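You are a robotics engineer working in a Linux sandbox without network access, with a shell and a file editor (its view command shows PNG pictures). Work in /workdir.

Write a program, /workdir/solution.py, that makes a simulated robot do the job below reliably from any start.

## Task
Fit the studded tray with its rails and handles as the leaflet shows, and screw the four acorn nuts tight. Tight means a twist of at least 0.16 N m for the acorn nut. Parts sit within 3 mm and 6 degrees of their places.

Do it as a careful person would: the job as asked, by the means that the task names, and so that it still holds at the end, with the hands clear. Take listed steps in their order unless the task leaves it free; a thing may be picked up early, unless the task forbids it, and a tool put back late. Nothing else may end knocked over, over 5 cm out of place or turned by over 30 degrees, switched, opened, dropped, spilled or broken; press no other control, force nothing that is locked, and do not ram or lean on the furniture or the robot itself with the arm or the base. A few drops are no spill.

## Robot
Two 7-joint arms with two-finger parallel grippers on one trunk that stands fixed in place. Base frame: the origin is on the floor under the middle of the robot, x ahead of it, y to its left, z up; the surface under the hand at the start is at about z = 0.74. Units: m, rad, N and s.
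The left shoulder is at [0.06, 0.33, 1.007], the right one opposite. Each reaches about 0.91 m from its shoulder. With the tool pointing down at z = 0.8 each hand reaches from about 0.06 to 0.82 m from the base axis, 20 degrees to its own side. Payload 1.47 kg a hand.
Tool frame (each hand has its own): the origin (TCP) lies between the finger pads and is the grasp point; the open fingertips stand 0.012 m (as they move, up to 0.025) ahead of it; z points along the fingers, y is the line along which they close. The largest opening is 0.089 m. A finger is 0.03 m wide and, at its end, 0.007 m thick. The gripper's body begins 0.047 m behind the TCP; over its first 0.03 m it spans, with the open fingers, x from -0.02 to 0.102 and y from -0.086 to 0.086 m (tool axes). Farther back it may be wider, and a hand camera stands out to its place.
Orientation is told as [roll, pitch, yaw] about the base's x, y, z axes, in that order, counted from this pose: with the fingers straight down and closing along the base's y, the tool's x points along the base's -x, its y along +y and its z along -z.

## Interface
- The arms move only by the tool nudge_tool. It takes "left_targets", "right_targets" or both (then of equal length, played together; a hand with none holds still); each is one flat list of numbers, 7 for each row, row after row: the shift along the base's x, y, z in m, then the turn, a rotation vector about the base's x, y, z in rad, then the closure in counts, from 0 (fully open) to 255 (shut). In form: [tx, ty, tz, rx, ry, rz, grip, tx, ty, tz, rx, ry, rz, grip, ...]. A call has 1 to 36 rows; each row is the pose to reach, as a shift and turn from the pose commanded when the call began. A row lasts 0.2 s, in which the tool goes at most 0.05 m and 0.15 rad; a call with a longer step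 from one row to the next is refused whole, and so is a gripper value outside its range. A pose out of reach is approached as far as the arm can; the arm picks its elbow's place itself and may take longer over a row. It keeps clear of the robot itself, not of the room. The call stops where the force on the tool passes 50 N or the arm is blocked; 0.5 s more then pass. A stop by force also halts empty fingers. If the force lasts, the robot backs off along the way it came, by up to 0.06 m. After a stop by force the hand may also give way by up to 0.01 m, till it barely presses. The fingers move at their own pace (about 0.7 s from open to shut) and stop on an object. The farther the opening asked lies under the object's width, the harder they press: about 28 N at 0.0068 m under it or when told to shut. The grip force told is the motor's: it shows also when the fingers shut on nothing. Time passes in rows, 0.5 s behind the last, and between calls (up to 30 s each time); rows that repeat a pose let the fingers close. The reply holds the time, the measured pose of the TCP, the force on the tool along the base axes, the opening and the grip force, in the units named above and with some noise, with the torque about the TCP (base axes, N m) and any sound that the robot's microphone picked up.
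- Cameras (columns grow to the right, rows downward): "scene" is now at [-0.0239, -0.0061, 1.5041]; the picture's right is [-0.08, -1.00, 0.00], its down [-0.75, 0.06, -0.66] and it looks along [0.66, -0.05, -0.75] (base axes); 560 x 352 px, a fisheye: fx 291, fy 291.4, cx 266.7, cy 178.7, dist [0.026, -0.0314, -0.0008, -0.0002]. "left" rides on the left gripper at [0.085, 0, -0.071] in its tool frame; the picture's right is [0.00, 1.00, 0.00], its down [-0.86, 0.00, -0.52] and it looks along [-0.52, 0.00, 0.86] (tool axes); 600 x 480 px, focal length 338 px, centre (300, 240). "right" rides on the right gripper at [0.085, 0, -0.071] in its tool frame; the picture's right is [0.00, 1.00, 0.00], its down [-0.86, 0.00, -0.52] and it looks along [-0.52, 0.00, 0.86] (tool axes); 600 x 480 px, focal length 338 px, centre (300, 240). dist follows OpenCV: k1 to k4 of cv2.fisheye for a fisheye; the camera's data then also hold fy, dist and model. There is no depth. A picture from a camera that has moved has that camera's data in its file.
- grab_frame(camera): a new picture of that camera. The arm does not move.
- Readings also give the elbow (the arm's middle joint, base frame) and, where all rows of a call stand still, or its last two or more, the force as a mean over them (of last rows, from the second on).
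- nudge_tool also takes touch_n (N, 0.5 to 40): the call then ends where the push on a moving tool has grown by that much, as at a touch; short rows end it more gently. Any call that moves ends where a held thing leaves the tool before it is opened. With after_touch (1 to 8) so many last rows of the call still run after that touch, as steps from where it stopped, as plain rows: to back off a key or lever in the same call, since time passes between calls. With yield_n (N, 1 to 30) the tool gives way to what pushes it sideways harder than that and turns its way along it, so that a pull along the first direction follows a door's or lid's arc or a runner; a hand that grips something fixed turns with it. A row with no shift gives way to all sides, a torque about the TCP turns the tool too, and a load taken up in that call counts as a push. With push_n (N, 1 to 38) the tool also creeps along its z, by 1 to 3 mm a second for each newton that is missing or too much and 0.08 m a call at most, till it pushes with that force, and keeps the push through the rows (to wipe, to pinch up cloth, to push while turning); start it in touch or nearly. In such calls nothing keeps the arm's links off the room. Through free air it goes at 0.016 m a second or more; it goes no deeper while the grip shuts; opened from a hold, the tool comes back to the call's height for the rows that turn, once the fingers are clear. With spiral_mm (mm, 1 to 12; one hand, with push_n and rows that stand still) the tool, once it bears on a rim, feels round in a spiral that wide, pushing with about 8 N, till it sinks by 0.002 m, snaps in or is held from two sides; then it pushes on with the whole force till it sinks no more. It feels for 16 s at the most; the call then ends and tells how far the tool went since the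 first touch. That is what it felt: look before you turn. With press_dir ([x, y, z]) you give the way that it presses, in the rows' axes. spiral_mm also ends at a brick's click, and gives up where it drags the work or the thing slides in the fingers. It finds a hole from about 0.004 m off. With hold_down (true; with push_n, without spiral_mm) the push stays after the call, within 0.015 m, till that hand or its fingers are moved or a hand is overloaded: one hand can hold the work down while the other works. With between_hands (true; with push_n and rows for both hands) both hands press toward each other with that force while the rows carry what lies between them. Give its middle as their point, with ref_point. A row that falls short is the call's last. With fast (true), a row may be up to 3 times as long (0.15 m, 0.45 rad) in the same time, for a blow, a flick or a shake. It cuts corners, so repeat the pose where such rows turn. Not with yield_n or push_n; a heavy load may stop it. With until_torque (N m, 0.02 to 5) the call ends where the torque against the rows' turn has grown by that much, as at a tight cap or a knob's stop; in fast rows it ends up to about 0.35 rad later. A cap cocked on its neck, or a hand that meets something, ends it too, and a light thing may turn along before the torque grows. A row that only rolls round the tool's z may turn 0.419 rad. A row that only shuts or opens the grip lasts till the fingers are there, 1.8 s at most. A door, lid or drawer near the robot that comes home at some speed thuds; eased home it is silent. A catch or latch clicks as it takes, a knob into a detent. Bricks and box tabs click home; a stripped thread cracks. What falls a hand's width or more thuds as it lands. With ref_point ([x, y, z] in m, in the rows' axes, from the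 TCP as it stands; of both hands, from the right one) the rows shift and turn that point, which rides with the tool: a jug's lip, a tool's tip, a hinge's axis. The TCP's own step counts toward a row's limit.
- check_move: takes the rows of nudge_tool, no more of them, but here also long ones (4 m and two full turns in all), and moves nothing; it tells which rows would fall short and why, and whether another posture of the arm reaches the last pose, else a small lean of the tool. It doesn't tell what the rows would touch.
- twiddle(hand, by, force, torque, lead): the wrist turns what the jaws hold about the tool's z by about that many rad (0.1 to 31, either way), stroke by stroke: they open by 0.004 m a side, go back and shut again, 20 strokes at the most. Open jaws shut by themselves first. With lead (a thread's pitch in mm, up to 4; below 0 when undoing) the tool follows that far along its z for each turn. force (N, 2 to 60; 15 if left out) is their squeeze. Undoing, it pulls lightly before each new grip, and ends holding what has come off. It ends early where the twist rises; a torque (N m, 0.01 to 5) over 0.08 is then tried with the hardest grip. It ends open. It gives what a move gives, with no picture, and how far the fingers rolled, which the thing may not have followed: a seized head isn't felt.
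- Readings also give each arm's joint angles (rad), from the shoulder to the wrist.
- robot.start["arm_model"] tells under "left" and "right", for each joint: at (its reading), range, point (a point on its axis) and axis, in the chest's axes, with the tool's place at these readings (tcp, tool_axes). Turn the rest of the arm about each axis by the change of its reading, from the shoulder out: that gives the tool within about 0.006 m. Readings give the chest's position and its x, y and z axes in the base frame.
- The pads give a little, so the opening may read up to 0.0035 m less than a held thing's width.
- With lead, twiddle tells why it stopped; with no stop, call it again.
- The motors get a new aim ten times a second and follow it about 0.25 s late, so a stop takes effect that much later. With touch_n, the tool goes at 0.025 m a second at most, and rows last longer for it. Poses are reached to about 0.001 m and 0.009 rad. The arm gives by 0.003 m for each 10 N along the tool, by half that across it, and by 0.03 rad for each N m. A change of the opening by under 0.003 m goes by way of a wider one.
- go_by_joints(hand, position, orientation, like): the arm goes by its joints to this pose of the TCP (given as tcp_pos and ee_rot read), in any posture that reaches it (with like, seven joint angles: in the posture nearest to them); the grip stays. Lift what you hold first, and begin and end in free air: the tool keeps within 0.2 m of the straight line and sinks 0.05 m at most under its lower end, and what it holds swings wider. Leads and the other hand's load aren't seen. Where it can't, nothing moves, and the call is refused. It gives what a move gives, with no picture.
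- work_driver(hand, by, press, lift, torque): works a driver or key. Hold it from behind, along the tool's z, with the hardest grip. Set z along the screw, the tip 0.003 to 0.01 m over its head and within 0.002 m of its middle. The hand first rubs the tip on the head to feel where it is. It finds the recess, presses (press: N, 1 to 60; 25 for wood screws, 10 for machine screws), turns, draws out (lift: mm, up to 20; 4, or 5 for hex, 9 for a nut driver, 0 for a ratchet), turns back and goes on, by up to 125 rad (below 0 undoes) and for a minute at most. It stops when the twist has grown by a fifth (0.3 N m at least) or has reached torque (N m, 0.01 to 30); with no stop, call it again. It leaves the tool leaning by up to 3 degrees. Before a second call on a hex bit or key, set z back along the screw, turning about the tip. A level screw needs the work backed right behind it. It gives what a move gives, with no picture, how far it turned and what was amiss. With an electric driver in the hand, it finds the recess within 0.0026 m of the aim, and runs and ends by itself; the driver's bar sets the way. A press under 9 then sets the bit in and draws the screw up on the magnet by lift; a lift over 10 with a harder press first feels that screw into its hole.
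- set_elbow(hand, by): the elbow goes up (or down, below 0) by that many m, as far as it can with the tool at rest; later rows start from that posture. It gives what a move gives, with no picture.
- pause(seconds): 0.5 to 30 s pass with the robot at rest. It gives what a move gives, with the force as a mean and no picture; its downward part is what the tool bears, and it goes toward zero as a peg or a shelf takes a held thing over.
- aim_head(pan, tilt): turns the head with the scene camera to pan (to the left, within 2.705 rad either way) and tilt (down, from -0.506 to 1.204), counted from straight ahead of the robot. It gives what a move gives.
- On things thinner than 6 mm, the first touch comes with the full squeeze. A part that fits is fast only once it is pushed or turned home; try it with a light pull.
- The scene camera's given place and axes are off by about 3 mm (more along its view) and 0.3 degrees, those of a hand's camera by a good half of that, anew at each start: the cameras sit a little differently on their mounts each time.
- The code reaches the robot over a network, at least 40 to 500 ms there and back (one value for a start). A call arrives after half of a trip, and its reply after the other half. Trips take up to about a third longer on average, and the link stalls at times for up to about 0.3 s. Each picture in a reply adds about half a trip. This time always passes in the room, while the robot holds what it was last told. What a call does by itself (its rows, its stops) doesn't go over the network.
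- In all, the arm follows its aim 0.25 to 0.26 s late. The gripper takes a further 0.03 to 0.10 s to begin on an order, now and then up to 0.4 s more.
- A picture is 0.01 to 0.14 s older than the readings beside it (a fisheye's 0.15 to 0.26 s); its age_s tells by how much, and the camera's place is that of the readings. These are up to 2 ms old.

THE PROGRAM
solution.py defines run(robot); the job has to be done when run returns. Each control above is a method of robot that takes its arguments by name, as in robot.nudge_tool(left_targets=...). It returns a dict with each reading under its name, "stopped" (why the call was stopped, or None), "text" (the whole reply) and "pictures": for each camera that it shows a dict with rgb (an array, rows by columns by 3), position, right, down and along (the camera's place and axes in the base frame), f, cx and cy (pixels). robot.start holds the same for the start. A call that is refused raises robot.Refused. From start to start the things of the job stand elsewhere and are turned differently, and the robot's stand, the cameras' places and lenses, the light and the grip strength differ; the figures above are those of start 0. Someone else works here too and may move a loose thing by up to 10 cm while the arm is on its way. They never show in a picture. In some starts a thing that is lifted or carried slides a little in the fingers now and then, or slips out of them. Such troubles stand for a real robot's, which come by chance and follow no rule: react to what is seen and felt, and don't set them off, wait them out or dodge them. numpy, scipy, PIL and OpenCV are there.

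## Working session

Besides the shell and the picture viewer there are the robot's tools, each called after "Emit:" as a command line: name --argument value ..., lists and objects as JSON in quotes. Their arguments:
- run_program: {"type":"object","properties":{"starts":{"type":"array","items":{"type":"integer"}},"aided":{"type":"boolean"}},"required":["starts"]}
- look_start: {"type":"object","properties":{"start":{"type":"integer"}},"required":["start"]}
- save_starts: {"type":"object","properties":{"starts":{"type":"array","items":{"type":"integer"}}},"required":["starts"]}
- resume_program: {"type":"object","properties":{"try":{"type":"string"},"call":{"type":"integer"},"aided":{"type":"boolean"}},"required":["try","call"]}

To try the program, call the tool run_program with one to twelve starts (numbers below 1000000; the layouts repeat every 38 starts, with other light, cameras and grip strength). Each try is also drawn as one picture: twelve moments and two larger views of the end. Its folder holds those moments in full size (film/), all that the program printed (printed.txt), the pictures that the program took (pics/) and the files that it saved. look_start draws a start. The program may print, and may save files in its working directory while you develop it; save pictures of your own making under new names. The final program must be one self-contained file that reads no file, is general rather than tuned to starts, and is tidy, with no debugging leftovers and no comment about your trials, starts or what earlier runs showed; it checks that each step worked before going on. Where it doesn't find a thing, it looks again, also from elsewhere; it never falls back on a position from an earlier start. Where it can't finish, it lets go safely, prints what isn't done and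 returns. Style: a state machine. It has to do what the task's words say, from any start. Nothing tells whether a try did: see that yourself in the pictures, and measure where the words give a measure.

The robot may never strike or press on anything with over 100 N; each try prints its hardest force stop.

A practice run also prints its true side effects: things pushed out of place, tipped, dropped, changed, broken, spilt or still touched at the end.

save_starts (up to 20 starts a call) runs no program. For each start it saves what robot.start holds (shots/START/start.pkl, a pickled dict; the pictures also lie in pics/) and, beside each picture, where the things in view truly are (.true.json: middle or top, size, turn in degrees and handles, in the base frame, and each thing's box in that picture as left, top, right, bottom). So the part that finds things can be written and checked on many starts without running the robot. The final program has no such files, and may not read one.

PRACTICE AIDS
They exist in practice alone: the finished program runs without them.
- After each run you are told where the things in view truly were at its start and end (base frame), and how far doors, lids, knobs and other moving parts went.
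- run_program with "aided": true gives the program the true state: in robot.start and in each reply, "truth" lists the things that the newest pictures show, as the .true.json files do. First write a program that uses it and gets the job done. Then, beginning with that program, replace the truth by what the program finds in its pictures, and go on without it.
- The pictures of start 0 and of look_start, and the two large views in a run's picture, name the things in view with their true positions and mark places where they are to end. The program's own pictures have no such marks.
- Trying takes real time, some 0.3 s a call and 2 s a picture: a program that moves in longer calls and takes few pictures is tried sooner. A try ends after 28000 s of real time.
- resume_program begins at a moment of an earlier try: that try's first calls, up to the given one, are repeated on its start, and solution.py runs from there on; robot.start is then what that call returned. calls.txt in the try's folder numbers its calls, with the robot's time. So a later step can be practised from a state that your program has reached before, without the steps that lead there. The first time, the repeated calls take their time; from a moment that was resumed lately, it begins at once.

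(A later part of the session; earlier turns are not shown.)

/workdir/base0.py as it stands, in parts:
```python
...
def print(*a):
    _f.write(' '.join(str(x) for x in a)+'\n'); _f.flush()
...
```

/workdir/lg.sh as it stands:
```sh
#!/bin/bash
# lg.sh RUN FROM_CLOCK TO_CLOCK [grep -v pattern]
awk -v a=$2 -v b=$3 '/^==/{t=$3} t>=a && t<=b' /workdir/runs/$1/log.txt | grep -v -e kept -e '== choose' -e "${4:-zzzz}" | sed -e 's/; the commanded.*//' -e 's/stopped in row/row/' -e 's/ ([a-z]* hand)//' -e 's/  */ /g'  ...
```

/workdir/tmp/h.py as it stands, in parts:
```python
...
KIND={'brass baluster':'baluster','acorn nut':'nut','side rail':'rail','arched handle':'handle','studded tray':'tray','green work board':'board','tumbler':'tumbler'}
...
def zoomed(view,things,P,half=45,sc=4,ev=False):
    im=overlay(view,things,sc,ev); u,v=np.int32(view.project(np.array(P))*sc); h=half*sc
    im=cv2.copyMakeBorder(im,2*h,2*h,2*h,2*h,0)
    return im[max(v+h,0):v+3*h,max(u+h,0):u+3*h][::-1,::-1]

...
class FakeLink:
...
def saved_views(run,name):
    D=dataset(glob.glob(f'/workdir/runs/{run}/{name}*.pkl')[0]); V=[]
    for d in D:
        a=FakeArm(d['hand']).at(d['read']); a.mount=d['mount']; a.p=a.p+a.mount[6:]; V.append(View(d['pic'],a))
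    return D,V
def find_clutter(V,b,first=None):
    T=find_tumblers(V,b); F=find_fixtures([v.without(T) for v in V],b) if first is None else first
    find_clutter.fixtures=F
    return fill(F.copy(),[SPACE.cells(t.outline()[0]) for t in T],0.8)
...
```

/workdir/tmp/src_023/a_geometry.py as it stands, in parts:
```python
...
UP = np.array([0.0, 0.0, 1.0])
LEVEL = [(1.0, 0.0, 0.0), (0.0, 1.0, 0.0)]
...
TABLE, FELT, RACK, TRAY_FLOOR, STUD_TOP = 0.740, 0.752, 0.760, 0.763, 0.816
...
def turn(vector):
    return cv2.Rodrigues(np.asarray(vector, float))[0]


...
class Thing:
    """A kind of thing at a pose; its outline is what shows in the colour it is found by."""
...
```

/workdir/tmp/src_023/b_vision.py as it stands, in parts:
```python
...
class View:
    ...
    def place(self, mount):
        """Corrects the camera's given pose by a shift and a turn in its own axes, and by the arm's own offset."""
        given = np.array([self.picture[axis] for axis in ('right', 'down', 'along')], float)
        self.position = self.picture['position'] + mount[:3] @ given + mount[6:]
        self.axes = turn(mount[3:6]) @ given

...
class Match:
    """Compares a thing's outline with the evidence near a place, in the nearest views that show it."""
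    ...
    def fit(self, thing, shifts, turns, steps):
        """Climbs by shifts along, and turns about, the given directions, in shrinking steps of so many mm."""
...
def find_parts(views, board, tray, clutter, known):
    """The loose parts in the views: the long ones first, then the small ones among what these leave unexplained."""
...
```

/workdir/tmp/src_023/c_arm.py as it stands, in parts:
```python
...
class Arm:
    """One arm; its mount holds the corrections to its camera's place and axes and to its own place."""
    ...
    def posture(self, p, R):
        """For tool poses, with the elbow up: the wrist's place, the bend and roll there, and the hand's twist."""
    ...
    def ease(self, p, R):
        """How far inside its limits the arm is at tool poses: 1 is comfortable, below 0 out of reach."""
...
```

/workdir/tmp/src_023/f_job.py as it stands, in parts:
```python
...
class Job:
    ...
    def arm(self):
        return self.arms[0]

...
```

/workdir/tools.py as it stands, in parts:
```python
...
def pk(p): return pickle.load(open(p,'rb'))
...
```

```bash
cd /workdir; export OMP_NUM_THREADS=1; ls -la --time-style=full-iso runs/023_start58; cat > tmp/y2.py <<'EOF'
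exec(open('/workdir/tmp/h.py').read())
import faulthandler; faulthandler.dump_traceback_later(100,exit=True)
D,V=saved_views('023_start58','001')
M={'left':np.array([-1.0984,0.096,0.6838,1.0114,2.8459,1.6994,-0.0315,-0.3993,-0.1501])/1000,'right':np.array([1.8078,-0.0009,-4.0737,3.4762,-0.0088,3.0347,0.0348,0.4031,-0.8587])/1000}
for v in V: v.place(M[v.arm.name])
b=Thing('board',[0.669,0.028,FELT],turn(UP*0.017)); tr=Thing('tray',[0.637,0.025,TRAY_FLOOR],turn(UP*np.radians(-89)))
t0=time.time(); b=Match(V,b,0.02,12).fit(b,LEVEL,[UP],(4,2,1,0.5)); print(b.p,time.time()-t0,flush=True)
H=find_clutter(V,b); print(time.time()-t0,flush=True)
F=find_parts(V,b,tr,H,[]); print(time.time()-t0,[(f.kind,f.p) for f in F])
import resource; print(resource.getrusage(0).ru_maxrss/1e3,'MB')
EOF
python tmp/y2.py
```

```text
total 3696
drwxr-xr-x  4 agent agent    4096 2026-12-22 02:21:47.093879734 +0000 .
drwxr-xr-x 73 agent agent    4096 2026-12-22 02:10:58.321857375 +0000 ..
-rw-r--r--  1 agent agent 1941770 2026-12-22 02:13:10.121861917 +0000 001_survey.pkl
-rw-r--r--  1 agent agent    1222 1970-01-01 00:00:00.000000000 +0000 calls.txt
drwxr-xr-x  2 agent agent    4096 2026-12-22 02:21:46.237879705 +0000 film
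-rw-r--r--  1 agent agent 1719428 1970-01-01 00:00:00.000000000 +0000 film.png
-rw-r--r--  1 agent agent     298 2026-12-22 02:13:19.417862237 +0000 log.txt
drwxr-xr-x  2 agent agent    4096 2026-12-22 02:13:08.646524504 +0000 pics
-rw-r--r--  1 agent agent       0 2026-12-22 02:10:57.541857348 +0000 printed.txt
-rw-r--r--  1 agent agent   82017 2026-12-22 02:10:56.359037423 +0000 solution.py
-rw-r--r--  1 agent agent    4806 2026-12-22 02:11:02.218693846 +0000 states.pkl
[0.6685 0.025  0.752 ] 0.4893965721130371
1.003861904144287
17.790744066238403 [('rail', array([0.8324, 0.029 , 0.764 ])), ('rail', array([0.7876, 0.0288, 0.764 ])), ('handle', array([0.5615, 0.3871, 0.7414])), ('nut', array([ 0.473 , -0.1035,  0.755 ])), ('nut', array([ 0.52  , -0.1475,  0.767 ])), ('nut', array([ 0.66 , -0.228,  0.767])), ('baluster', array([0.487, 0.289, 0.766])), ('nut', array([ 0.5985, -0.297 ,  0.755 ])), ('baluster', array([0.505, 0.253, 0.766])), ('baluster', array([0.6815, 0.197 , 0.766 ])), ('baluster', array([0.478, 0.18 , 0.754]))]
274.12 MB
```

View /workdir/runs/023_start58/film.png

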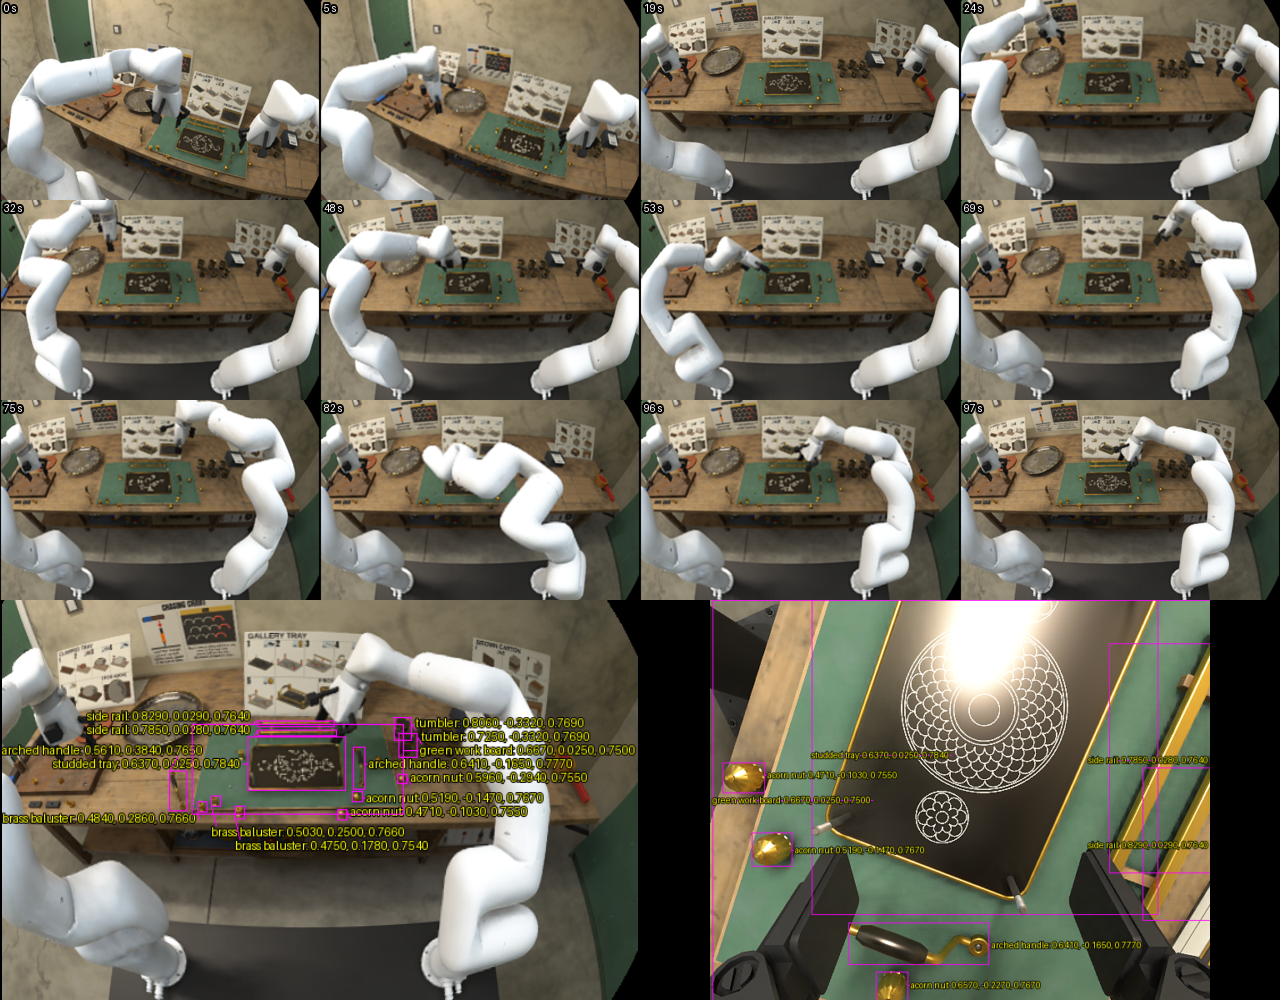

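```bash
cd /workdir; for d in runs/023_*; do python - $d <<'EOF'
import sys,glob,os,time
d=sys.argv[1]; F=sorted(glob.glob(d+'/pics/*.png'))+glob.glob(d+'/*.pkl'); T=sorted((os.path.getmtime(f),os.path.basename(f)) for f in F if os.path.getmtime(f)>1e6)
g=sorted([(b[0]-a[0],a[1],time.strftime('%H:%M:%S',time.gmtime(a[0]))) for a,b in zip(T,T[1:])],reverse=True)[:3]
print(d[5:],len(T),[(round(x),n,t) for x,n,t in g])
EOF
done; nproc; free -g; cat /sys/fs/cgroup/memory.max /sys/fs/cgroup/memory.peak /sys/fs/cgroup/memory.events /sys/fs/cgroup/cpu.max 2>/dev/null; dmesg 2>/dev/null | tail -5
```

```text
023_start11 82 [(685, '077_held.pkl', '03:11:47'), (666, '041_held.pkl', '02:40:48'), (660, '001_survey.pkl', '02:11:32')]
023_start16 68 [(679, '044_held.pkl', '02:45:04'), (659, '001_survey.pkl', '02:12:26'), (615, '052_held.pkl', '03:08:06')]
023_start18 56 [(673, '040_held.pkl', '02:39:02'), (650, '001_survey.pkl', '02:11:25'), (619, '046_held.pkl', '02:53:28')]
023_start21 50 [(766, '036_held.pkl', '02:36:52'), (676, '040_held.pkl', '02:50:37'), (666, '001_survey.pkl', '02:12:22')]
023_start24 57 [(696, '041_held.pkl', '02:41:37'), (672, '001_survey.pkl', '02:12:19'), (627, '049_held.pkl', '03:04:45')]
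023_start25 52 [(671, '038_held.pkl', '02:38:29'), (661, '001_survey.pkl', '02:12:19'), (647, '042_held.pkl', '02:50:29')]
023_start3 65 [(713, '038_held.pkl', '02:38:39'), (672, '048_held.pkl', '03:03:39'), (637, '001_survey.pkl', '02:13:08')]
023_start44 40 [(750, '001_survey.pkl', '02:11:28'), (147, '025_survey.pkl', '02:37:08'), (145, '026_survey.pkl', '02:39:36')]
023_start50 69 [(641, '047_held.pkl', '02:47:32'), (616, '061_held.pkl', '03:11:57'), (524, '051_held.pkl', '02:59:02')]
023_start58 2 [(128, 'states.pkl', '02:11:02')]
023_start7 61 [(693, '044_held.pkl', '02:45:17'), (640, '055_held.pkl', '03:09:46'), (628, '001_survey.pkl', '02:11:21')]
023_start74 64 [(747, '048_held.pkl', '02:46:42'), (644, '062_held.pkl', '03:22:39'), (638, '001_survey.pkl', '02:12:55')]
2
               total        used        free      shared  buff/cache   available
Mem:               3           0           3           0           0           3
Swap:              0           0           0
```

```bash
cd /workdir; grep -n '!!!!' runs/023_start11/log.txt | head -3; awk '/^==/{t=$3} /!!!!/{print t}' runs/023_start11/log.txt | tr '\n' ' '; ./lg.sh 023_start11 2330 2600 | head -90
```

```text
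165:!!!! carry the right arm was stopped: stopped in row 1 (right hand): the held thing left the tool; the commanded pose is now the measured one
230:!!!! pick the nut has moved
299:!!!! pick the nut has moved
768.9000 1104.2000 1960.2000 1989.2000 2026.2000 2061.8000 2099.6000 2135.2000 2171.1000 2208.1000 2245.7000 2280.8000 2318.3000 2356.3000 2906.3000 3081.4000 3088.1000 3091.5000 3095.0000 == recover 2336.5000 right
== inspect 2336.5000 right
 seen nut 90 0.89 [ 0.3417 -0.2583 0.752 ] err 0.7 -2.3 0.0 tilt 134 moved 0.4 3
 plan right 4.56 gap 0.0330 lean [1.05 0. ] held [ 2.1686 0. 21.7561] seat None [ 0.5692 -0.116 0.7682] 12
== pick 2356.3000 right
 hover 0.82 1.00 [ 20.9846 3.9054 -12.0372] pose [-0.201 -0.22 0.065 2.745 0.661 0.909 0.759] ease 1.00
!!!! pick the nut has moved
== recover 2371.3000 right
== inspect 2371.3000 right
 seen nut 90 0.89 [ 0.3417 -0.2583 0.752 ] err 0.7 -2.3 0.0 tilt 134 moved 0.0 3
 plan right 4.31 gap 0.0330 lean [-1.2 0. ] held [ 1.6699 0. 20.5941] seat None [ 0.3775 -0.1796 0.7687] 22
== pick 2391.3000 right
 hover 0.81 1.00 [0.9209 0.1543 0.358 ] pose [ 0.347 -0.323 -0.389 2.817 0.365 0.726 -2.03 ] ease 0.72
 gripped 0.0250 shift [ 0.6213 0. -0.0605] [-0.3 0.7 0.4] 27.5
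== carry 2414.7000 right
== set_down 2427.1000 right
 set down [ 0.3148 -0.1348 0.7028] 0.0250
== inspect 2433.9000 right
 seen nut 90 0.84 [ 0.3786 -0.1756 0.764 ] err 0.6 -0.6 -1.0 tilt 90 moved 4.2 3
 plan left 4.33 gap 0.0330 lean [-1.05 0. ] held [ 1.8314 0. 21.7561] seat None [ 0.378 -0.1805 0.7682] 12
== pick 2450.5000 right
 hover 0.76 1.00 [0. 0. 0.] pose [ 1.011 0.374 -0.052 2.108 0.953 0.38 -1.468] ease 0.26
 gripped 0.0248 shift [-0.7612 -0. 0.1439] [-0.7 0.9 0.1] 28.2
== carry 2492.5000 left
== set_down 2502.4000 left
 set down [-0.2396 0.0413 -1.0124] 0.0248
== inspect 2509.4000 left
 seen nut 0 0.85 [ 0.3751 -0.1805 0.767 ] err 1.1 -0.5 0.0 tilt 0 moved 2.7 3
 plan left 3.72 gap 0.0330 lean [0. 0.] held [ 0. 0. 19.] seat 9 [0.5099 0.198 0.824 ] 0
== pick 2525.4000 left
 hover 0.81 1.00 [0.483 0.1294 0. ] pose [ 0.915 0.593 0.122 1.655 -0.086 0.899 -1.815] ease 1.00
 gripped 0.0249 shift [0.2717 0. 0.6638] [-0.6 -0.1 0.4] 27.6
== carry 2556.7000 left
 held 0.78 0.78 fit [ 0. -0.25 -0. ] true (([ 0.9644, -0.0092, -1.8027]), 1) 0.0249 [ 0.5 -0.6 -0.4] [ 0.714 0.138 -0.438 2.192 0.08 0.829 0.195]
== start_nut 2567.8000 left
 press 0 sank 5.5 over 7.0 [ 3.5 -4.3] [-1.2 -0.5 4. ]
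 press 0 sank 0.0 over 7.0 [ 2.9 -4. ] [0. 0.1 2.4]
 press 48 sank 0.0 over 11.0 [ 3. -4.1] [ 0.2 -0.3 3.2]
 press 42 sank 3.1 over 7.9 [-0.7 -0.1] [-1.3 0. -1.7]
 press 42 sank 0.0 over 7.9 [-0.6 -0.1] [-7.1 1. 3.4]
== screw 2588.6000 left
 snug after 31 0.3300
```

```bash
cd /workdir; ./lg.sh 023_start11 1085 1140 | head -30; echo ...; ./lg.sh 023_start11 1940 2070 | grep -v -e recover | head -30; echo ...;  ./lg.sh 023_start11 2700 3200 | head -60; grep kept runs/023_start11/log.txt | sed -n '44,56p' | tr '\n' ' '
```

```text
== pick 1104.2000 right
 hover 0.84 1.00 [ 22.8836 -2.5562 -13.1265] pose [-0.332 -0.349 0.19 2.868 0.841 0.843 0.888] ease 0.48
!!!! pick the nut has moved
== recover 1116.8000 right
== inspect 1116.8000 right
 seen nut 0 0.84 [ 0.3926 -0.1503 0.767 ] err 0.6 -0.3 0.0 tilt 0 moved 1.3 3
 plan right 1.43 gap 0.0330 lean [0. 0.] held [ 0. 0. 19.] seat 11 [ 0.3636 -0.0406 0.824 ] 0
== pick 1138.8000 right
 hover 0.80 1.00 [ 0.3536 -0.6124 0. ] pose [-0.297 -0.068 0.799 2.566 0.087 0.621 2.26 ] ease 0.60
 gripped 0.0247 shift [-0.1932 0. -0.1893] [ 0.1 0.7 -0.5] 27.9
...
== inspect 1945.3000 right
 seen nut 90 0.89 [ 0.3417 -0.259 0.752 ] err 0.7 -3.0 0.0 tilt 134 moved 0.8 3
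 plan right 2.94 gap 0.0330 lean [1.05 0. ] held [ 2.1686 0. 21.7561] seat None [ 0.5695 -0.116 0.7682] 12
== pick 1960.2000 right
 hover 0.83 1.00 [ 21.4113 3.9951 -12.2819] pose [ 0.082 -0.223 -0.22 2.752 0.597 0.874 0.81 ] ease 1.00
!!!! pick the nut has moved
== inspect 1970.1000 right
 seen nut 90 0.89 [ 0.3417 -0.2588 0.752 ] err 0.7 -2.8 0.0 tilt 134 moved 0.2 3
 plan right 3.12 gap 0.0330 lean [1.05 0. ] held [ 2.1686 0. 21.7561] seat None [ 0.5695 -0.116 0.7682] 12
== pick 1989.2000 right
 hover 0.83 1.00 [ 20.9846 3.9054 -12.0372] pose [ 0.054 -0.225 -0.192 2.751 0.607 0.878 0.81 ] ease 1.00
!!!! pick the nut has moved
== inspect 2006.5000 right
 seen nut 90 0.89 [ 0.3417 -0.2586 0.752 ] err 0.7 -2.6 0.0 tilt 134 moved 0.2 3
 plan right 3.42 gap 0.0330 lean [1.05 0. ] held [ 2.1686 0. 21.7561] seat None [ 0.5695 -0.116 0.7682] 12
== pick 2026.2000 right
 hover 0.82 1.00 [ 21.381 4.2053 -12.2646] pose [ 0.003 -0.218 -0.143 2.744 0.607 0.892 0.792] ease 1.00
!!!! pick the nut has moved
== inspect 2043.1000 right
 seen nut 90 0.89 [ 0.3414 -0.2585 0.752 ] err 0.4 -2.5 0.0 tilt 134 moved 0.3 3
 plan right 3.35 gap 0.0330 lean [0.9 0. ] held [ 1.9583 0. 21.446 ] seat None [ 0.5692 -0.116 0.7682] 12
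== pick 2061.8000 right
 hover 0.84 1.00 [ 20.5874 3.4292 -16.3371] pose [-0.044 -0.147 -0.213 2.702 0.707 1.007 0.658] ease 1.00
!!!! pick the nut has moved
...
== tighten 2787.6000 left
 twists [0.31 0.2 0.3 0.33 0.16 0.25 0.33 0.19 0.19 0.37] G 28.2 yaw 46.0 z 0.8220
 twists [0.22 0.08 0.18 0.24 0.13 0.03 0.24 0.23 0.11 0.24] G 28.1 yaw 44.0 z 0.8220
== confirm 2886.3000 left
 tray 0 2 82 21 shift 2.72 err -0.3 -1.0 0.0 tilt 0
 tray 3 5 204 48 shift 2.58 err -0.0 -0.8 0.0 tilt 0
 confirm nut 9 0.85 err -0.3 -0.8 0.0 tilt 0 empty [-0.61]
!!!! choose no loose nut is in sight
== recover 2906.3000 left
== survey 2906.3000 left
 board 0.6078 [0.463 0.085 0.752]
 tray 3 3 139 44 shift 6.11 err 0.2 -0.9 0.0 tilt 0
 found nut 134 0.61 [ 0.434 -0.0835 0.7637] err 4.0 -4.5 -1.3 tilt 90
== inspect 3001.6000 right
 seen nut 90 0.85 [ 0.4305 -0.0797 0.764 ] err 0.5 -0.7 -1.0 tilt 90 moved 5.2 3
 plan left -0.36 gap 0.0330 lean [-1.8 0. ] held [ 5.5654 0. 25.068 ] seat None [ 0.3795 -0.181 0.7673] 52
== pick 3041.3000 right
 hover 0.79 1.00 [-1.0343 -0.2807 0.3185] pose [ 0.546 0.693 0.553 1.468 -0.553 1.405 0.412] ease 1.00
 gripped 0.0249 shift [ 0.8263 0. -0.1596] [ 0.6 -0.4 -0.3] 27.3
== carry 3071.1000 left
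== set_down 3081.4000 left
 set down [ 0.7217 -0.0265 -0.8538] 0.0249
 #1074 nudge 3088.1000 l [0.344, -0.1804, 0.8263] F [0.2, 0.5, -0.1] T [0.01, -0.01, -0.02] w 0.0331 EXTRA {'left hand out of reach, approached as far as the arm can': 'row 2 (row 2: the arm would mee
!!!! set_down the left arm fell short
== recover 3088.1000 left
 #1076 nudge 3091.5000 l [0.3442, -0.1803, 0.826] F [-0.2, -1.0, 0.2] T [0.01, 0.01, 0.01] w 0.0413 EXTRA {'left hand out of reach, approached as far as the arm can': 'row 1 (row 1: the arm would meet
!!!! recover the left arm fell short
== recover 3091.5000 left
 #1078 nudge 3095. l [0.3442, -0.1803, 0.826] F [0.9, 0.3, -0.8] T [0.0, -0.02, 0.03] w 0.0487 EXTRA {'left hand out of reach, approached as far as the arm can': 'row 1 (row 1: the arm would meet the 
!!!! recover the left arm fell short
== recover 3095. left
 #1080 nudge 3098.7000 l [0.3442, -0.1803, 0.826] F [0.2, 0.2, -0.1] T [0.01, 0.02, -0.01] w 0.0570 EXTRA {'left hand out of reach, approached as far as the arm can': 'row 1 (row 1: the arm would meet
!!!! recover the left arm fell short
== finish 3098.7000 left
 #1081 nudge 3100.5000 l [0.3442, -0.1803, 0.826] F [0.3, -0.6, 0.1] T [0.03, -0.01, 0.01] w 0.0570 EXTRA {'left hand out of reach, approached as far as the arm can': 'row 1 (row 1: the arm would meet
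  kept 044_hover call 560   kept 045_held call 570   kept 046_confirm call 698   kept 047_inspect call 705   kept 048_hover call 707   kept 049_inspect call 713   kept 050_hover call 717   kept 051_inspect call 723   kept 052_hover call 727   kept 053_inspect call 733   kept 054_hover call 737   kept 055_inspect call 743   kept 056_hover call 747 
```

```bash
cd /workdir; ./lg.sh 023_start11 0 1090 | grep -E "found|!!!!|== survey|seen nut|plan.*seat (8|9|10|11|None)" | head -60; grep '#1074' runs/023_start11/log.txt; grep -B3 -A3 '^1074' runs/023_start11/calls.txt
```

```text
== survey 0. left
 found nut 90 0.87 [ 0.342 -0.281 0.752] err 2.0 -1.0 -3.0 tilt 0
 found baluster 0 0.71 [0.3595 0.389 0.754 ] err -0.5 0.0 0.0 tilt 0
 found baluster 0 0.76 [0.5465 0.2855 0.766 ] err 0.5 -0.5 0.0 tilt 0
 found baluster 0 0.78 [0.6335 0.2525 0.766 ] err 87.5 -33.5 0.0 tilt 0
 found baluster 0 0.76 [0.2625 0.2365 0.754 ] err -0.5 -0.5 0.0 tilt 0
 found handle 0 0.61 [0.3052 0.1193 0.756 ] err 0.2 -0.7 0.0 tilt 0
 found handle 0 0.47 [ 0.4357 -0.1112 0.756 ] err 0.7 -1.2 0.0 tilt 0
 found nut 0 0.75 [ 0.393 -0.1505 0.767 ] err 1.0 -0.5 0.0 tilt 0
 found nut 0 0.77 [ 0.3 -0.1795 0.767 ] err -0.0 -1.5 0.0 tilt 0
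 found rail 0 0.77 [0.5837 0.0795 0.764 ] err 0.7 -0.5 0.0 tilt 0
 found rail 0 0.70 [0.6277 0.0798 0.764 ] err 0.7 -0.2 0.0 tilt 0
 found nut 52 0.82 [ 0.34 -0.253 0.7553] err -1.0 3.0 3.3 tilt 134
!!!! carry the right arm was stopped: row 1: the held thing left the tool
== survey 776.6000 right
 found nut 52 0.88 [ 0.343 -0.2585 0.7553] err 2.0 -2.5 3.3 tilt 134
 found handle 0 0.64 [0.3086 0.1178 0.756 ] err 0.6 -1.2 0.0 tilt 0
 found handle 0 0.48 [ 0.4354 -0.1106 0.756 ] err 0.4 -0.6 0.0 tilt 0
 found nut 0 0.69 [ 0.393 -0.1515 0.767 ] err 1.0 -1.5 0.0 tilt 0
 found nut 0 0.81 [ 0.301 -0.1785 0.767 ] err 1.0 -0.5 0.0 tilt 0
 seen nut 90 0.89 [ 0.341 -0.2587 0.752 ] err -0.0 -2.7 0.0 tilt 134 moved 2.0 3
 plan right 2.74 gap 0.0330 lean [1.05 0. ] held [-1.8314 0. 21.7561] seat None [ 0.6015 -0.0765 0.767 ] 0
   #1074 nudge 3088.1000 l [0.344, -0.1804, 0.8263] F [0.2, 0.5, -0.1] T [0.01, -0.01, -0.02] w 0.0331  EXTRA {'left hand out of reach, approached as far as the arm can': 'row 2 (row 2: the arm would meet the other arm; short by 0.003 m and 0.0 rad)'} [0.763, 0.623, 0.649, 1.925, -1.511, 1.187, -0.841]
1071 3081.4 s nudge_tool
1072 3084.3 s nudge_tool
1073 3086.0 s nudge_tool
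1074 3088.1 s nudge_tool
1075 3089.8 s nudge_tool
1076 3091.5 s nudge_tool
1077 3093.3 s nudge_tool
```

```bash
cd /workdir; export OMP_NUM_THREADS=1; cat > tmp/y3.py <<'EOF'
exec(open('/workdir/tmp/h.py').read())
ims=[]
for n in sys.argv[2:]:
    D,V=saved_views(sys.argv[1],n)
    for d,v in zip(D,V):
        t=Thing(*d['part']); ims.append(zoomed(v,[t],t.p,70,3))
ims+=[0*ims[0]]*(-len(ims)%4)
Image.fromarray(np.vstack([np.hstack(ims[k:k+4]) for k in range(0,len(ims),4)])).save('/workdir/tmp/v.png')
EOF
python tmp/y3.py 023_start11 047 048
```

```text
(no output)
```

View /workdir/tmp/v.png

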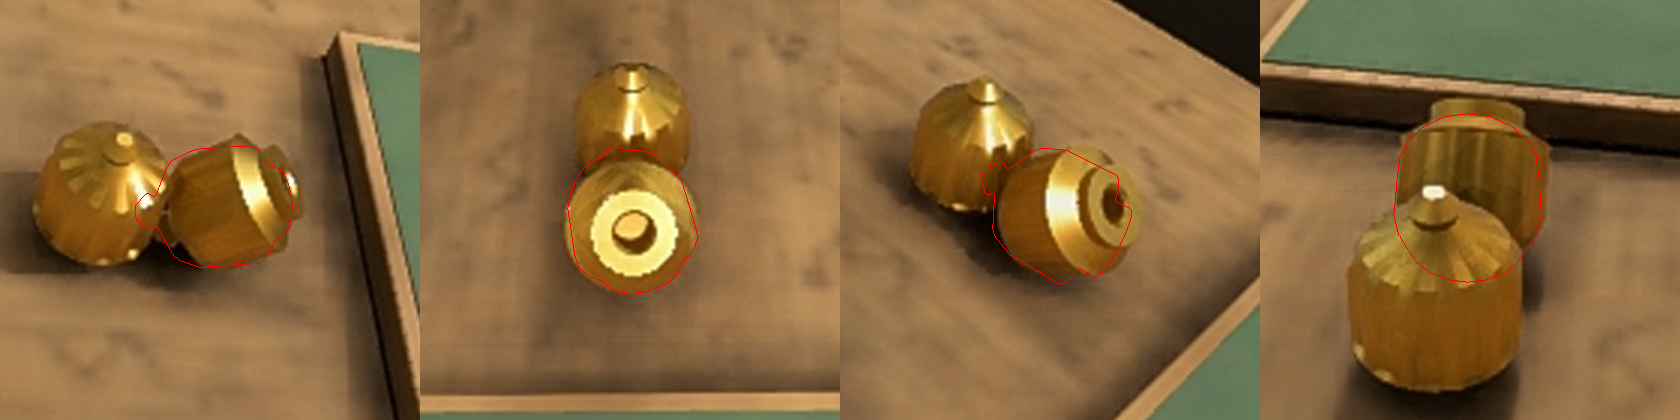

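```bash
cd /workdir; ./lg.sh 023_start11 700 790 | head -20; ./lg.sh 023_start11 1090 2400 | grep -E "seen|gripped|set down|found|plan" | cut -c1-130 | uniq | head -50; cat > tmp/y4.py <<'EOF'
exec(open('/workdir/tmp/h.py').read())
last={}
for f in sorted(glob.glob(f'/workdir/runs/{sys.argv[1]}/[0-9]*.pkl')):
    for d in pk(f):
        N=sorted((round(t['centre'][0],3),round(t['centre'][1],3),round(t['centre'][2],3),round(t['tilt'])) for t in d['truth'] if KIND.get(t['name'])==sys.argv[2])
        new=[n for n in N if not any(np.linalg.norm(np.subtract(n,m)[:3])<0.004 for m in last)]
        for n in new: last[n]=1
        if new: print(f[-16:],d['read']['clock'],new)
EOF
python tmp/y4.py 023_start11 nut
```

```text
== slide_on 705.2000 right
 press 42 sank 25.6 over 9.8 [-0.5 0.6] [ 0. 0.9 -0.8]
 press 42 sank 5.0 over 4.8 [0.2 1.1] [-0.8 -0.2 4.4]
 press 42 sank 0.1 over 4.7 [0.3 1. ] [-1.8 1. 2. ]
== confirm 721.2000 right
 tray 0 2 84 28 shift 0.26 err 0.3 -0.6 0.0 tilt 0
 confirm rail 5 0.66 err -0.4 -1.5 0.0 tilt 0 empty []
== inspect 729.5000 right
 seen handle 0 0.77 [0.3055 0.1196 0.756 ] err 0.5 -0.4 0.0 tilt 0 moved 0.4 3
 plan right 2.65 gap 0.0235 lean [0. 0.] held [ 0. 0. 55.3] seat 6 [0.4354 0.1994 0.803 ] 0
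== pick 750.6000 right
 hover 0.65 1.00 [0. 0. 0.] pose [ 1.103 0.29 -0.035 2.037 0.017 0.815 -0.681] ease 1.00
 gripped 0.0152 shift [-0.5344 -0. -0.0887] [-0.7 -0.2 -0.4] 27.5
== carry 768.9000 right
 #286 nudge 772.7000 r [0.3055, 0.1202, 0.8856] F [0.5, -0.2, 1.0] T [0.0, -0.01, 0.02] w 0.0038 row 1: the held thing left the tool; the comma 
!!!! carry the right arm was stopped: row 1: the held thing left the tool
== recover 772.7000 right
== survey 776.6000 right
 board 0.5902 [0.462 0.083 0.752]
 tray 3 3 127 38 shift 5.49 err 0.5 -0.5 0.0 tilt 0
 seen nut 0 0.84 [ 0.3926 -0.1503 0.767 ] err 0.6 -0.3 0.0 tilt 0 moved 1.3 3
 plan right 1.43 gap 0.0330 lean [0. 0.] held [ 0. 0. 19.] seat 11 [ 0.3636 -0.0406 0.824 ] 0
 gripped 0.0247 shift [-0.1932 0. -0.1893] [ 0.1 0.7 -0.5] 27.9
 seen nut 0 0.87 [ 0.3006 -0.1781 0.767 ] err 0.6 -1.1 0.0 tilt 0 moved 0.6 3
 plan left 1.54 gap 0.0330 lean [0. 0.] held [ 0. 0. 19.] seat 10 [ 0.5031 -0.0417 0.824 ] 0
 gripped 0.0246 shift [ 0.2177 -0. -0.2343] [-0.2 0.2 0.5] 27.5
 seen nut 90 0.89 [ 0.3417 -0.259 0.752 ] err 0.7 -3.0 0.0 tilt 134 moved 0.8 3
 plan right 2.94 gap 0.0330 lean [1.05 0. ] held [ 2.1686 0. 21.7561] seat None [ 0.5695 -0.116 0.7682] 12
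 seen nut 90 0.89 [ 0.3417 -0.2588 0.752 ] err 0.7 -2.8 0.0 tilt 134 moved 0.2 3
 plan right 3.12 gap 0.0330 lean [1.05 0. ] held [ 2.1686 0. 21.7561] seat None [ 0.5695 -0.116 0.7682] 12
 seen nut 90 0.89 [ 0.3417 -0.2586 0.752 ] err 0.7 -2.6 0.0 tilt 134 moved 0.2 3
 plan right 3.42 gap 0.0330 lean [1.05 0. ] held [ 2.1686 0. 21.7561] seat None [ 0.5695 -0.116 0.7682] 12
 seen nut 90 0.89 [ 0.3414 -0.2585 0.752 ] err 0.4 -2.5 0.0 tilt 134 moved 0.3 3
 plan right 3.35 gap 0.0330 lean [0.9 0. ] held [ 1.9583 0. 21.446 ] seat None [ 0.5692 -0.116 0.7682] 12
 seen nut 90 0.89 [ 0.3417 -0.2584 0.752 ] err 0.7 -2.4 0.0 tilt 134 moved 0.3 3
 plan right 3.57 gap 0.0330 lean [0.9 0. ] held [ 1.9583 0. 21.446 ] seat None [ 0.5695 -0.116 0.7682] 12
 seen nut 90 0.88 [ 0.3417 -0.2584 0.752 ] err 0.7 -2.4 0.0 tilt 134 moved 0.0 3
 plan right 3.70 gap 0.0330 lean [0.9 0. ] held [ 1.9583 0. 21.446 ] seat None [ 0.5695 -0.116 0.7682] 12
 seen nut 90 0.89 [ 0.3417 -0.2584 0.752 ] err 0.7 -2.4 0.0 tilt 134 moved 0.0 3
 plan right 4.17 gap 0.0330 lean [1.05 0. ] held [ 2.1686 0. 21.7561] seat None [ 0.5695 -0.116 0.7682] 12
 seen nut 90 0.89 [ 0.3417 -0.2584 0.752 ] err 0.7 -2.4 0.0 tilt 134 moved 0.0 3
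 plan right 4.16 gap 0.0330 lean [1.05 0. ] held [-1.8314 0. 21.7561] seat None [ 0.5695 -0.116 0.7682] 12
 seen nut 90 0.89 [ 0.3417 -0.2584 0.752 ] err 0.7 -2.4 0.0 tilt 134 moved 0.0 3
 plan right 4.03 gap 0.0330 lean [1.05 0. ] held [-1.8314 0. 21.7561] seat None [ 0.5692 -0.116 0.7682] 12
 seen nut 90 0.89 [ 0.3417 -0.2584 0.752 ] err 0.7 -2.4 0.0 tilt 134 moved 0.0 3
 plan right 4.15 gap 0.0330 lean [1.05 0. ] held [-1.8314 0. 21.7561] seat None [ 0.5695 -0.116 0.7682] 12
 seen nut 90 0.89 [ 0.3417 -0.2587 0.752 ] err 0.7 -2.7 0.0 tilt 134 moved 0.3 3
 plan right 4.78 gap 0.0330 lean [0.9 0. ] held [ 1.9583 0. 21.446 ] seat None [ 0.482 -0.1808 0.7682] 12
 seen nut 90 0.89 [ 0.3417 -0.2583 0.752 ] err 0.7 -2.3 0.0 tilt 134 moved 0.4 3
 plan right 4.56 gap 0.0330 lean [1.05 0. ] held [ 2.1686 0. 21.7561] seat None [ 0.5692 -0.116 0.7682] 12
 seen nut 90 0.89 [ 0.3417 -0.2583 0.752 ] err 0.7 -2.3 0.0 tilt 134 moved 0.0 3
 plan right 4.31 gap 0.0330 lean [-1.2 0. ] held [ 1.6699 0. 20.5941] seat None [ 0.3775 -0.1796 0.7687] 22
 gripped 0.0250 shift [ 0.6213 0. -0.0605] [-0.3 0.7 0.4] 27.5
1/001_survey.pkl 21.2 [(0.3, -0.178, 0.767, 0), (0.34, -0.28, 0.755, 0), (0.341, -0.256, 0.752, 134), (0.392, -0.15, 0.767, 0)]
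t11/041_held.pkl 1186.2 [(0.362, -0.04, 0.847, 0)]
/042_confirm.pkl 1516.0 [(0.359, -0.039, 0.822, 0)]
t11/045_held.pkl 1597.2 [(0.503, -0.04, 0.845, 0)]
/046_confirm.pkl 1919.0 [(0.502, -0.041, 0.822, 0)]
/073_inspect.pkl 2438.1 [(0.378, -0.175, 0.765, 90), (0.43, -0.079, 0.765, 90)]
/075_inspect.pkl 2513.4 [(0.374, -0.18, 0.767, 0)]
t11/077_held.pkl 2567.8 [(0.51, 0.198, 0.849, 1)]
/078_confirm.pkl 2888.5 [(0.512, 0.197, 0.822, 0)]
```

```bash
cd /workdir; awk '/^==/{t=$3} /!!!!/{print t, substr($0,1,60)}' runs/023_start44/log.txt | head -3;  ./lg.sh 023_start44 640 900 | head -50; grep -E "found rail|seen rail" runs/023_start44/log.txt;  grep survey.call runs/023_start44/log.txt | tr '\n' ' '
```

```text
869.7000 !!!! carry the left arm was stopped: stopped in row 3 (left 
982.6000 !!!! choose no loose rail is in sight
1104.1000 !!!! choose no loose rail is in sight
== carry 661. left
 held 0.65 0.71 fit [0.3708 3. 0.3355] true (([-0.4693, -0.2909, -0.0397]), 0) 0.0178 [-0.1 1.1 -0.4] [ 0.3 0.871 0.358 1.187 -0.209 0.843 -0.3 ]
== slide_on 671.6000 left
 press 42 sank 33.2 over 25.0 [-0.1 0.3] [ 0.3 -1. -0.8]
 press 42 sank 24.4 over 0.6 [-0.2 0.5] [-0.1 -0.2 -0.6]
 press 42 sank 0.5 over 0.1 [0.1 0.2] [-2.3 1.8 4.8]
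== confirm 689.8000 left
 tray 0 2 41 14 shift 0.69 err 1.0 -1.2 0.0 tilt 0
 tray 3 5 118 37 shift 0.41 err 0.7 -1.2 0.0 tilt 0
 confirm baluster 3 0.56 err 0.1 -1.5 0.0 tilt 0 empty []
== inspect 718.7000 right
 seen rail 0 0.82 [0.7378 0.0457 0.764 ] err 0.8 -1.3 0.0 tilt 0 moved 0.7 3
 plan right -0.37 gap 0.0210 lean [-0.6 0. ] held [-16.7601 0. 39.9393] seat 5 [0.5913 0.0981 0.795 ] 0
== pick 735.6000 right
 hover 0.48 1.00 [ 1.2361 1.0035 -0.8457] pose [ 0.302 1.094 -0.014 0.876 0.674 1.084 1.571] ease 0.06
 gripped 0.0121 shift [-0.0332 -0. -0.4706] [ 0.9 0.4 -0.2] 24.7
== carry 755.4000 right
 held 0.70 0.75 fit [ 0.3677 -1. 0.3388] true (([-1.5442, -0.6187, 1.3108]), 0) 0.0121 [ 0.5 0.3 -1.7] [ 0.653 0.578 0.208 1.696 -0.958 0.738 -1.511]
== slide_on 772.3000 right
 press 42 sank 4.5 over 30.3 [0.1 0.3] [ 2. -0.7 2.1]
 press 42 sank 0.0 over 30.3 [-0.1 0.3] [0.9 0. 3.1]
 press 36 sank 0.1 over 30.2 [0.8 0.4] [ 0. -0.1 3. ]
 press 30 sank 5.6 over 24.6 [-2.3 1.1] [-1. 2.4 -0.4]
 press 30 sank 10.7 over 13.9 [-2.4 0.8] [-2. 2.7 0. ]
 press 30 sank 7.0 over 6.9 [-2.2 0.7] [-0.9 3.2 -0.8]
 press 30 sank 1.7 over 5.2 [-2.5 0.7] [-1.3 3.4 1. ]
 press 30 sank 0.0 over 5.2 [-2.5 0.6] [-0.9 2. 2.2]
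== confirm 807.6000 right
 tray 0 2 92 31 shift 0.56 err 0.6 -0.7 0.0 tilt 0
 confirm rail 5 0.61 err 0.3 0.1 0.0 tilt 0 empty [-0.53]
== inspect 824.7000 left
 seen rail 0 0.70 [0.7813 0.0452 0.764 ] err 0.3 -1.8 0.0 tilt 0 moved 2.3 3
 plan left 2.42 gap 0.0210 lean [ 0. -0.45] held [-4. 0. 21.5] seat None [0.581 0.175 0.759] 22
== pick 841.9000 left
 hover 0.67 1.00 [ 2.9999 0.9007 -0.4351] pose [ 0.464 0.874 -0.061 1.25 -0.236 0.62 -0.974] ease 0.72
 gripped 0.0129 shift [-0.2669 -0. -0.011 ] [-0.4 -0.5 3. ] 27.8
== carry 869.7000 left
 #323 nudge 873.1000 l [0.7715, 0.0413, 0.8548] F [0.2, 0.0, 0.9] T [0.0, 0.02, 0.01] w 0.0009 row 3: the held thing left the tool; the comman 
!!!! carry the left arm was stopped: row 3: the held thing left the tool
== recover 873.1000 left
== survey 877.8000 left
 board 0.6508 [0.619 0.045 0.752]
 tray 3 3 129 45 shift 7.66 err 0.5 -0.6 0.0 tilt 0
 found nut 134 0.86 [ 0.742 -0.294 0.7517] err 28.0 -152.0 -15.3 tilt 0
 found nut 0 0.76 [ 0.7145 -0.1435 0.767 ] err 0.5 -1.5 0.0 tilt 0
 found handle 0 0.38 [ 0.5865 -0.1925 0.756 ] err 0.5 -0.5 1.0 tilt 0
 found nut 0 0.76 [ 0.4425 -0.2185 0.767 ] err -0.5 -1.5 0.0 tilt 0
 found nut 0 0.78 [ 0.517 -0.254 0.767] err 1.0 -2.0 0.0 tilt 0
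 found handle 0 0.21 [0.5906 0.2368 0.7537] err 1.6 -0.2 -2.3 tilt 0
  found rail 0 0.67 [0.7369 0.0464 0.764 ] err -0.1 -0.6 0.0 tilt 0
  found rail 0 0.67 [0.7827 0.0466 0.7567] err 1.7 -0.4 -7.3 tilt 0
  found rail 0 0.64 [0.7384 0.046  0.764 ] err 1.4 -1.0 0.0 tilt 0
  found rail 0 0.59 [0.7831 0.0466 0.764 ] err 2.1 -0.4 0.0 tilt 0
  seen rail 0 0.82 [0.7378 0.0457 0.764 ] err 0.8 -1.3 0.0 tilt 0 moved 0.7 3
  seen rail 0 0.70 [0.7813 0.0452 0.764 ] err 0.3 -1.8 0.0 tilt 0 moved 2.3 3
  found rail 90 0.51 [0.8067 0.0475 0.7487] err -0.3 2.5 -0.3 tilt 47
  found rail 90 0.42 [0.8095 0.045  0.7487] err 2.5 0.0 -0.3 tilt 47
  kept 001_survey call 65   kept 002_survey call 104   kept 025_survey call 354   kept 026_survey call 392   kept 027_survey call 427   kept 028_survey call 461   kept 029_survey call 495   kept 030_survey call 529   kept 031_survey call 565   kept 032_survey call 603   kept 033_survey call 637   kept 034_survey call 672   kept 035_survey call 713   kept 036_survey call 747   kept 037_survey call 784   kept 038_survey call 824   kept 039_survey call 859 
```

```bash
cd /workdir; awk '/^==/{t=$3} /!!!!/{print t, substr($0,1,60)}' runs/023_start16/log.txt | head -5; python tmp/y4.py 023_start16 nut; grep -B9 -A6 "right arm was stopped" runs/023_start16/log.txt | cut -c1-220
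```

```text
170.8000 !!!! carry the left arm was stopped: stopped in row 15 (left
289.1000 !!!! confirm the baluster is not on its seat
1218.7000 !!!! carry the right arm was stopped: stopped in row 8 (righ
2603.7000 !!!! choose no loose nut is in sight
2698.9000 !!!! choose no loose nut is in sight
6/001_survey.pkl 23.2 [(0.354, -0.343, 0.767, 0), (0.366, -0.163, 0.767, 0), (0.504, -0.254, 0.767, 0), (0.65, -0.277, 0.767, 0)]
6/041_survey.pkl 1247.7 [(0.324, -0.114, 0.012, 135)]
t16/044_held.pkl 1408.0 [(0.415, 0.051, 0.845, 0)]
/045_confirm.pkl 1755.5 [(0.414, 0.049, 0.822, 0)]
t16/048_held.pkl 1822.5 [(0.413, -0.191, 0.846, 1)]
/049_confirm.pkl 2163.6 [(0.406, -0.187, 0.822, 0), (0.415, 0.053, 0.822, 0)]
t16/052_held.pkl 2245.0 [(0.552, -0.192, 0.847, 0)]
/053_confirm.pkl 2583.2 [(0.55, -0.192, 0.822, 0)]
  seen nut 0 0.84 [ 0.3668 -0.1627  0.767 ] err 0.8 0.3 0.0 tilt 0 moved 1.0 3
  kept 039_inspect call 400
  plan right 1.22 gap 0.0330 lean [0. 0.] held [ 0.  0. 19.] seat 10 [ 0.5582 -0.1893  0.824 ] 0
== pick 1190.7000 right
  kept 040_hover call 403
  hover 0.80 1.00 [ 0.5 -0.   0. ] pose [ 0.984 -0.19  -0.496  2.648 -0.148  0.668 -0.955] ease 0.56
  gripped 0.0248 shift [ 0.6092 -0.      0.0684] [-0.7 -0.7  0. ] 27.1
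== carry 1218.7000 right
   #409 nudge 1224.3000 r [0.4047, -0.1682, 0.8996] F [-0.1, 0.5, 0.2] T [0.02, -0.01, 0.05] w 0.0138 stopped in row 8 (right hand): the held thing left the tool; the comma EXTRA {'heard': 'thud, thud'} [0.887, -0.227, -
!!!! carry the right arm was stopped: stopped in row 8 (right hand): the held thing left the tool; the commanded pose is now the measured one
== recover 1224.3000 right
== choose 1229.0000 right
== survey 1229.0000 right
  board 0.6726 [ 0.526 -0.067  0.752]
  kept 041_survey call 442
  tray 3 3 127 36 shift 7.72 err 1.2 0.6 0.0 tilt 0
```

```bash
cd /workdir; grep -h "would meet\|out of reach" runs/02[0-3]*/log.txt | sed -e 's/F \[.*EXTRA//' -e "s/{'.* as the arm can'://" | cut -c1-230 | head -40; export OMP_NUM_THREADS=1; cat > tmp/y5.py <<'EOF'
exec(open('/workdir/tmp/h.py').read())
L=FakeLink(); a=Arm(L,'left'); m=L.state['arm_model']['left']
def fk(m,q):
    P=np.array(m['point'],float); A=np.array(m['axis'],float); t=np.array(m['tcp'],float); X=np.array(m['tool_axes'],float)
    for k in range(7):
        T=turn(A[k]*(q[k]-m['at'][k])); o=P[k].copy()
        P[k:]=(P[k:]-o)@T.T+o; A[k:]=A[k:]@T.T; t=T@(t-o)+o; X=X@T.T
    return P+[0,0,1.007],t+[0,0,1.007],X
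P,t,X=fk(m,[0.763, 0.623, 0.649, 1.925, -1.511, 1.187, -0.841]); print(P,t,X); print(a.posture(t,X.T),a.ease(t,X.T))
D=pk('/workdir/runs/023_start11/'+sorted(f for f in __import__('os').listdir('/workdir/runs/023_start11') if 'hover' in f)[-1]); r=D[0]['read']; print(r['right_joint angles'],r['right_elbow'],r['right_tcp_pos']); print(fk(L.state['arm_model']['right'],r['right_joint angles'])[0])
EOF
python tmp/y5.py
```

```text
   #175 nudge 468.2000 r [0.2365, 0.2363, 0.8606]   'row 2 (row 2: the arm would meet the other arm; short by 0.002 m and 0.157 rad)'} [1.019, 0.532, 0.389, 1.682, -0.51, 0.993, -0.588]
   #1074 nudge 3088.1000 l [0.344, -0.1804, 0.8263]   'row 2 (row 2: the arm would meet the other arm; short by 0.003 m and 0.0 rad)'} [0.763, 0.623, 0.649, 1.925, -1.511, 1.187, -0.841]
   #1076 nudge 3091.5000 l [0.3442, -0.1803, 0.826]   'row 1 (row 1: the arm would meet the other arm; short by 0.025 m and 0.0 rad)'} [0.763, 0.625, 0.649, 1.923, -1.511, 1.189, -0.841]
   #1078 nudge 3095.0000 l [0.3442, -0.1803, 0.826]   'row 1 (row 1: the arm would meet the other arm; short by 0.025 m and 0.0 rad)'} [0.763, 0.625, 0.649, 1.923, -1.511, 1.189, -0.841]
   #1080 nudge 3098.7000 l [0.3442, -0.1803, 0.826]   'row 1 (row 1: the arm would meet the other arm; short by 0.025 m and 0.0 rad)'} [0.763, 0.625, 0.649, 1.923, -1.511, 1.189, -0.841]
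   #1081 nudge 3100.5000 l [0.3442, -0.1803, 0.826]   'row 1 (row 1: the arm would meet the other arm; short by 0.039 m and 0.0 rad)'} [0.763, 0.625, 0.649, 1.923, -1.511, 1.189, -0.841]
[[ 0.06    0.33    1.007 ]
 [ 0.06    0.33    1.007 ]
 [ 0.1836  0.2119  1.2449]
 [ 0.1861  0.1655  1.2205]
 [ 0.1841 -0.1237  1.0213]
 [ 0.1841 -0.1237  1.0213]
 [ 0.2275 -0.1803  0.9208]] [ 0.3439 -0.1805  0.8265] [[-0.6285  0.0038 -0.7778]
 [ 0.0032  1.      0.0022]
 [ 0.7778 -0.0011 -0.6285]]
(array([ 0.1825, -0.1218,  1.0196]), np.float64(0.9078308186168997), np.float64(1.3814873714427522), np.float64(0.8929972069536555)) 0.84991979234602
[-0.375, -0.079, -0.126, 1.946, -0.005, 1.272, -0.204] [0.0833, -0.3483, 1.3057] [0.4595, -0.5502, 1.0307]
[[ 0.06   -0.33    1.007 ]
 [ 0.06   -0.33    1.007 ]
 [ 0.0385 -0.3216  1.2991]
 [ 0.0844 -0.3467  1.3032]
 [ 0.3917 -0.5146  1.2771]
 [ 0.3917 -0.5146  1.2771]
 [ 0.4588 -0.5506  1.1802]]
```

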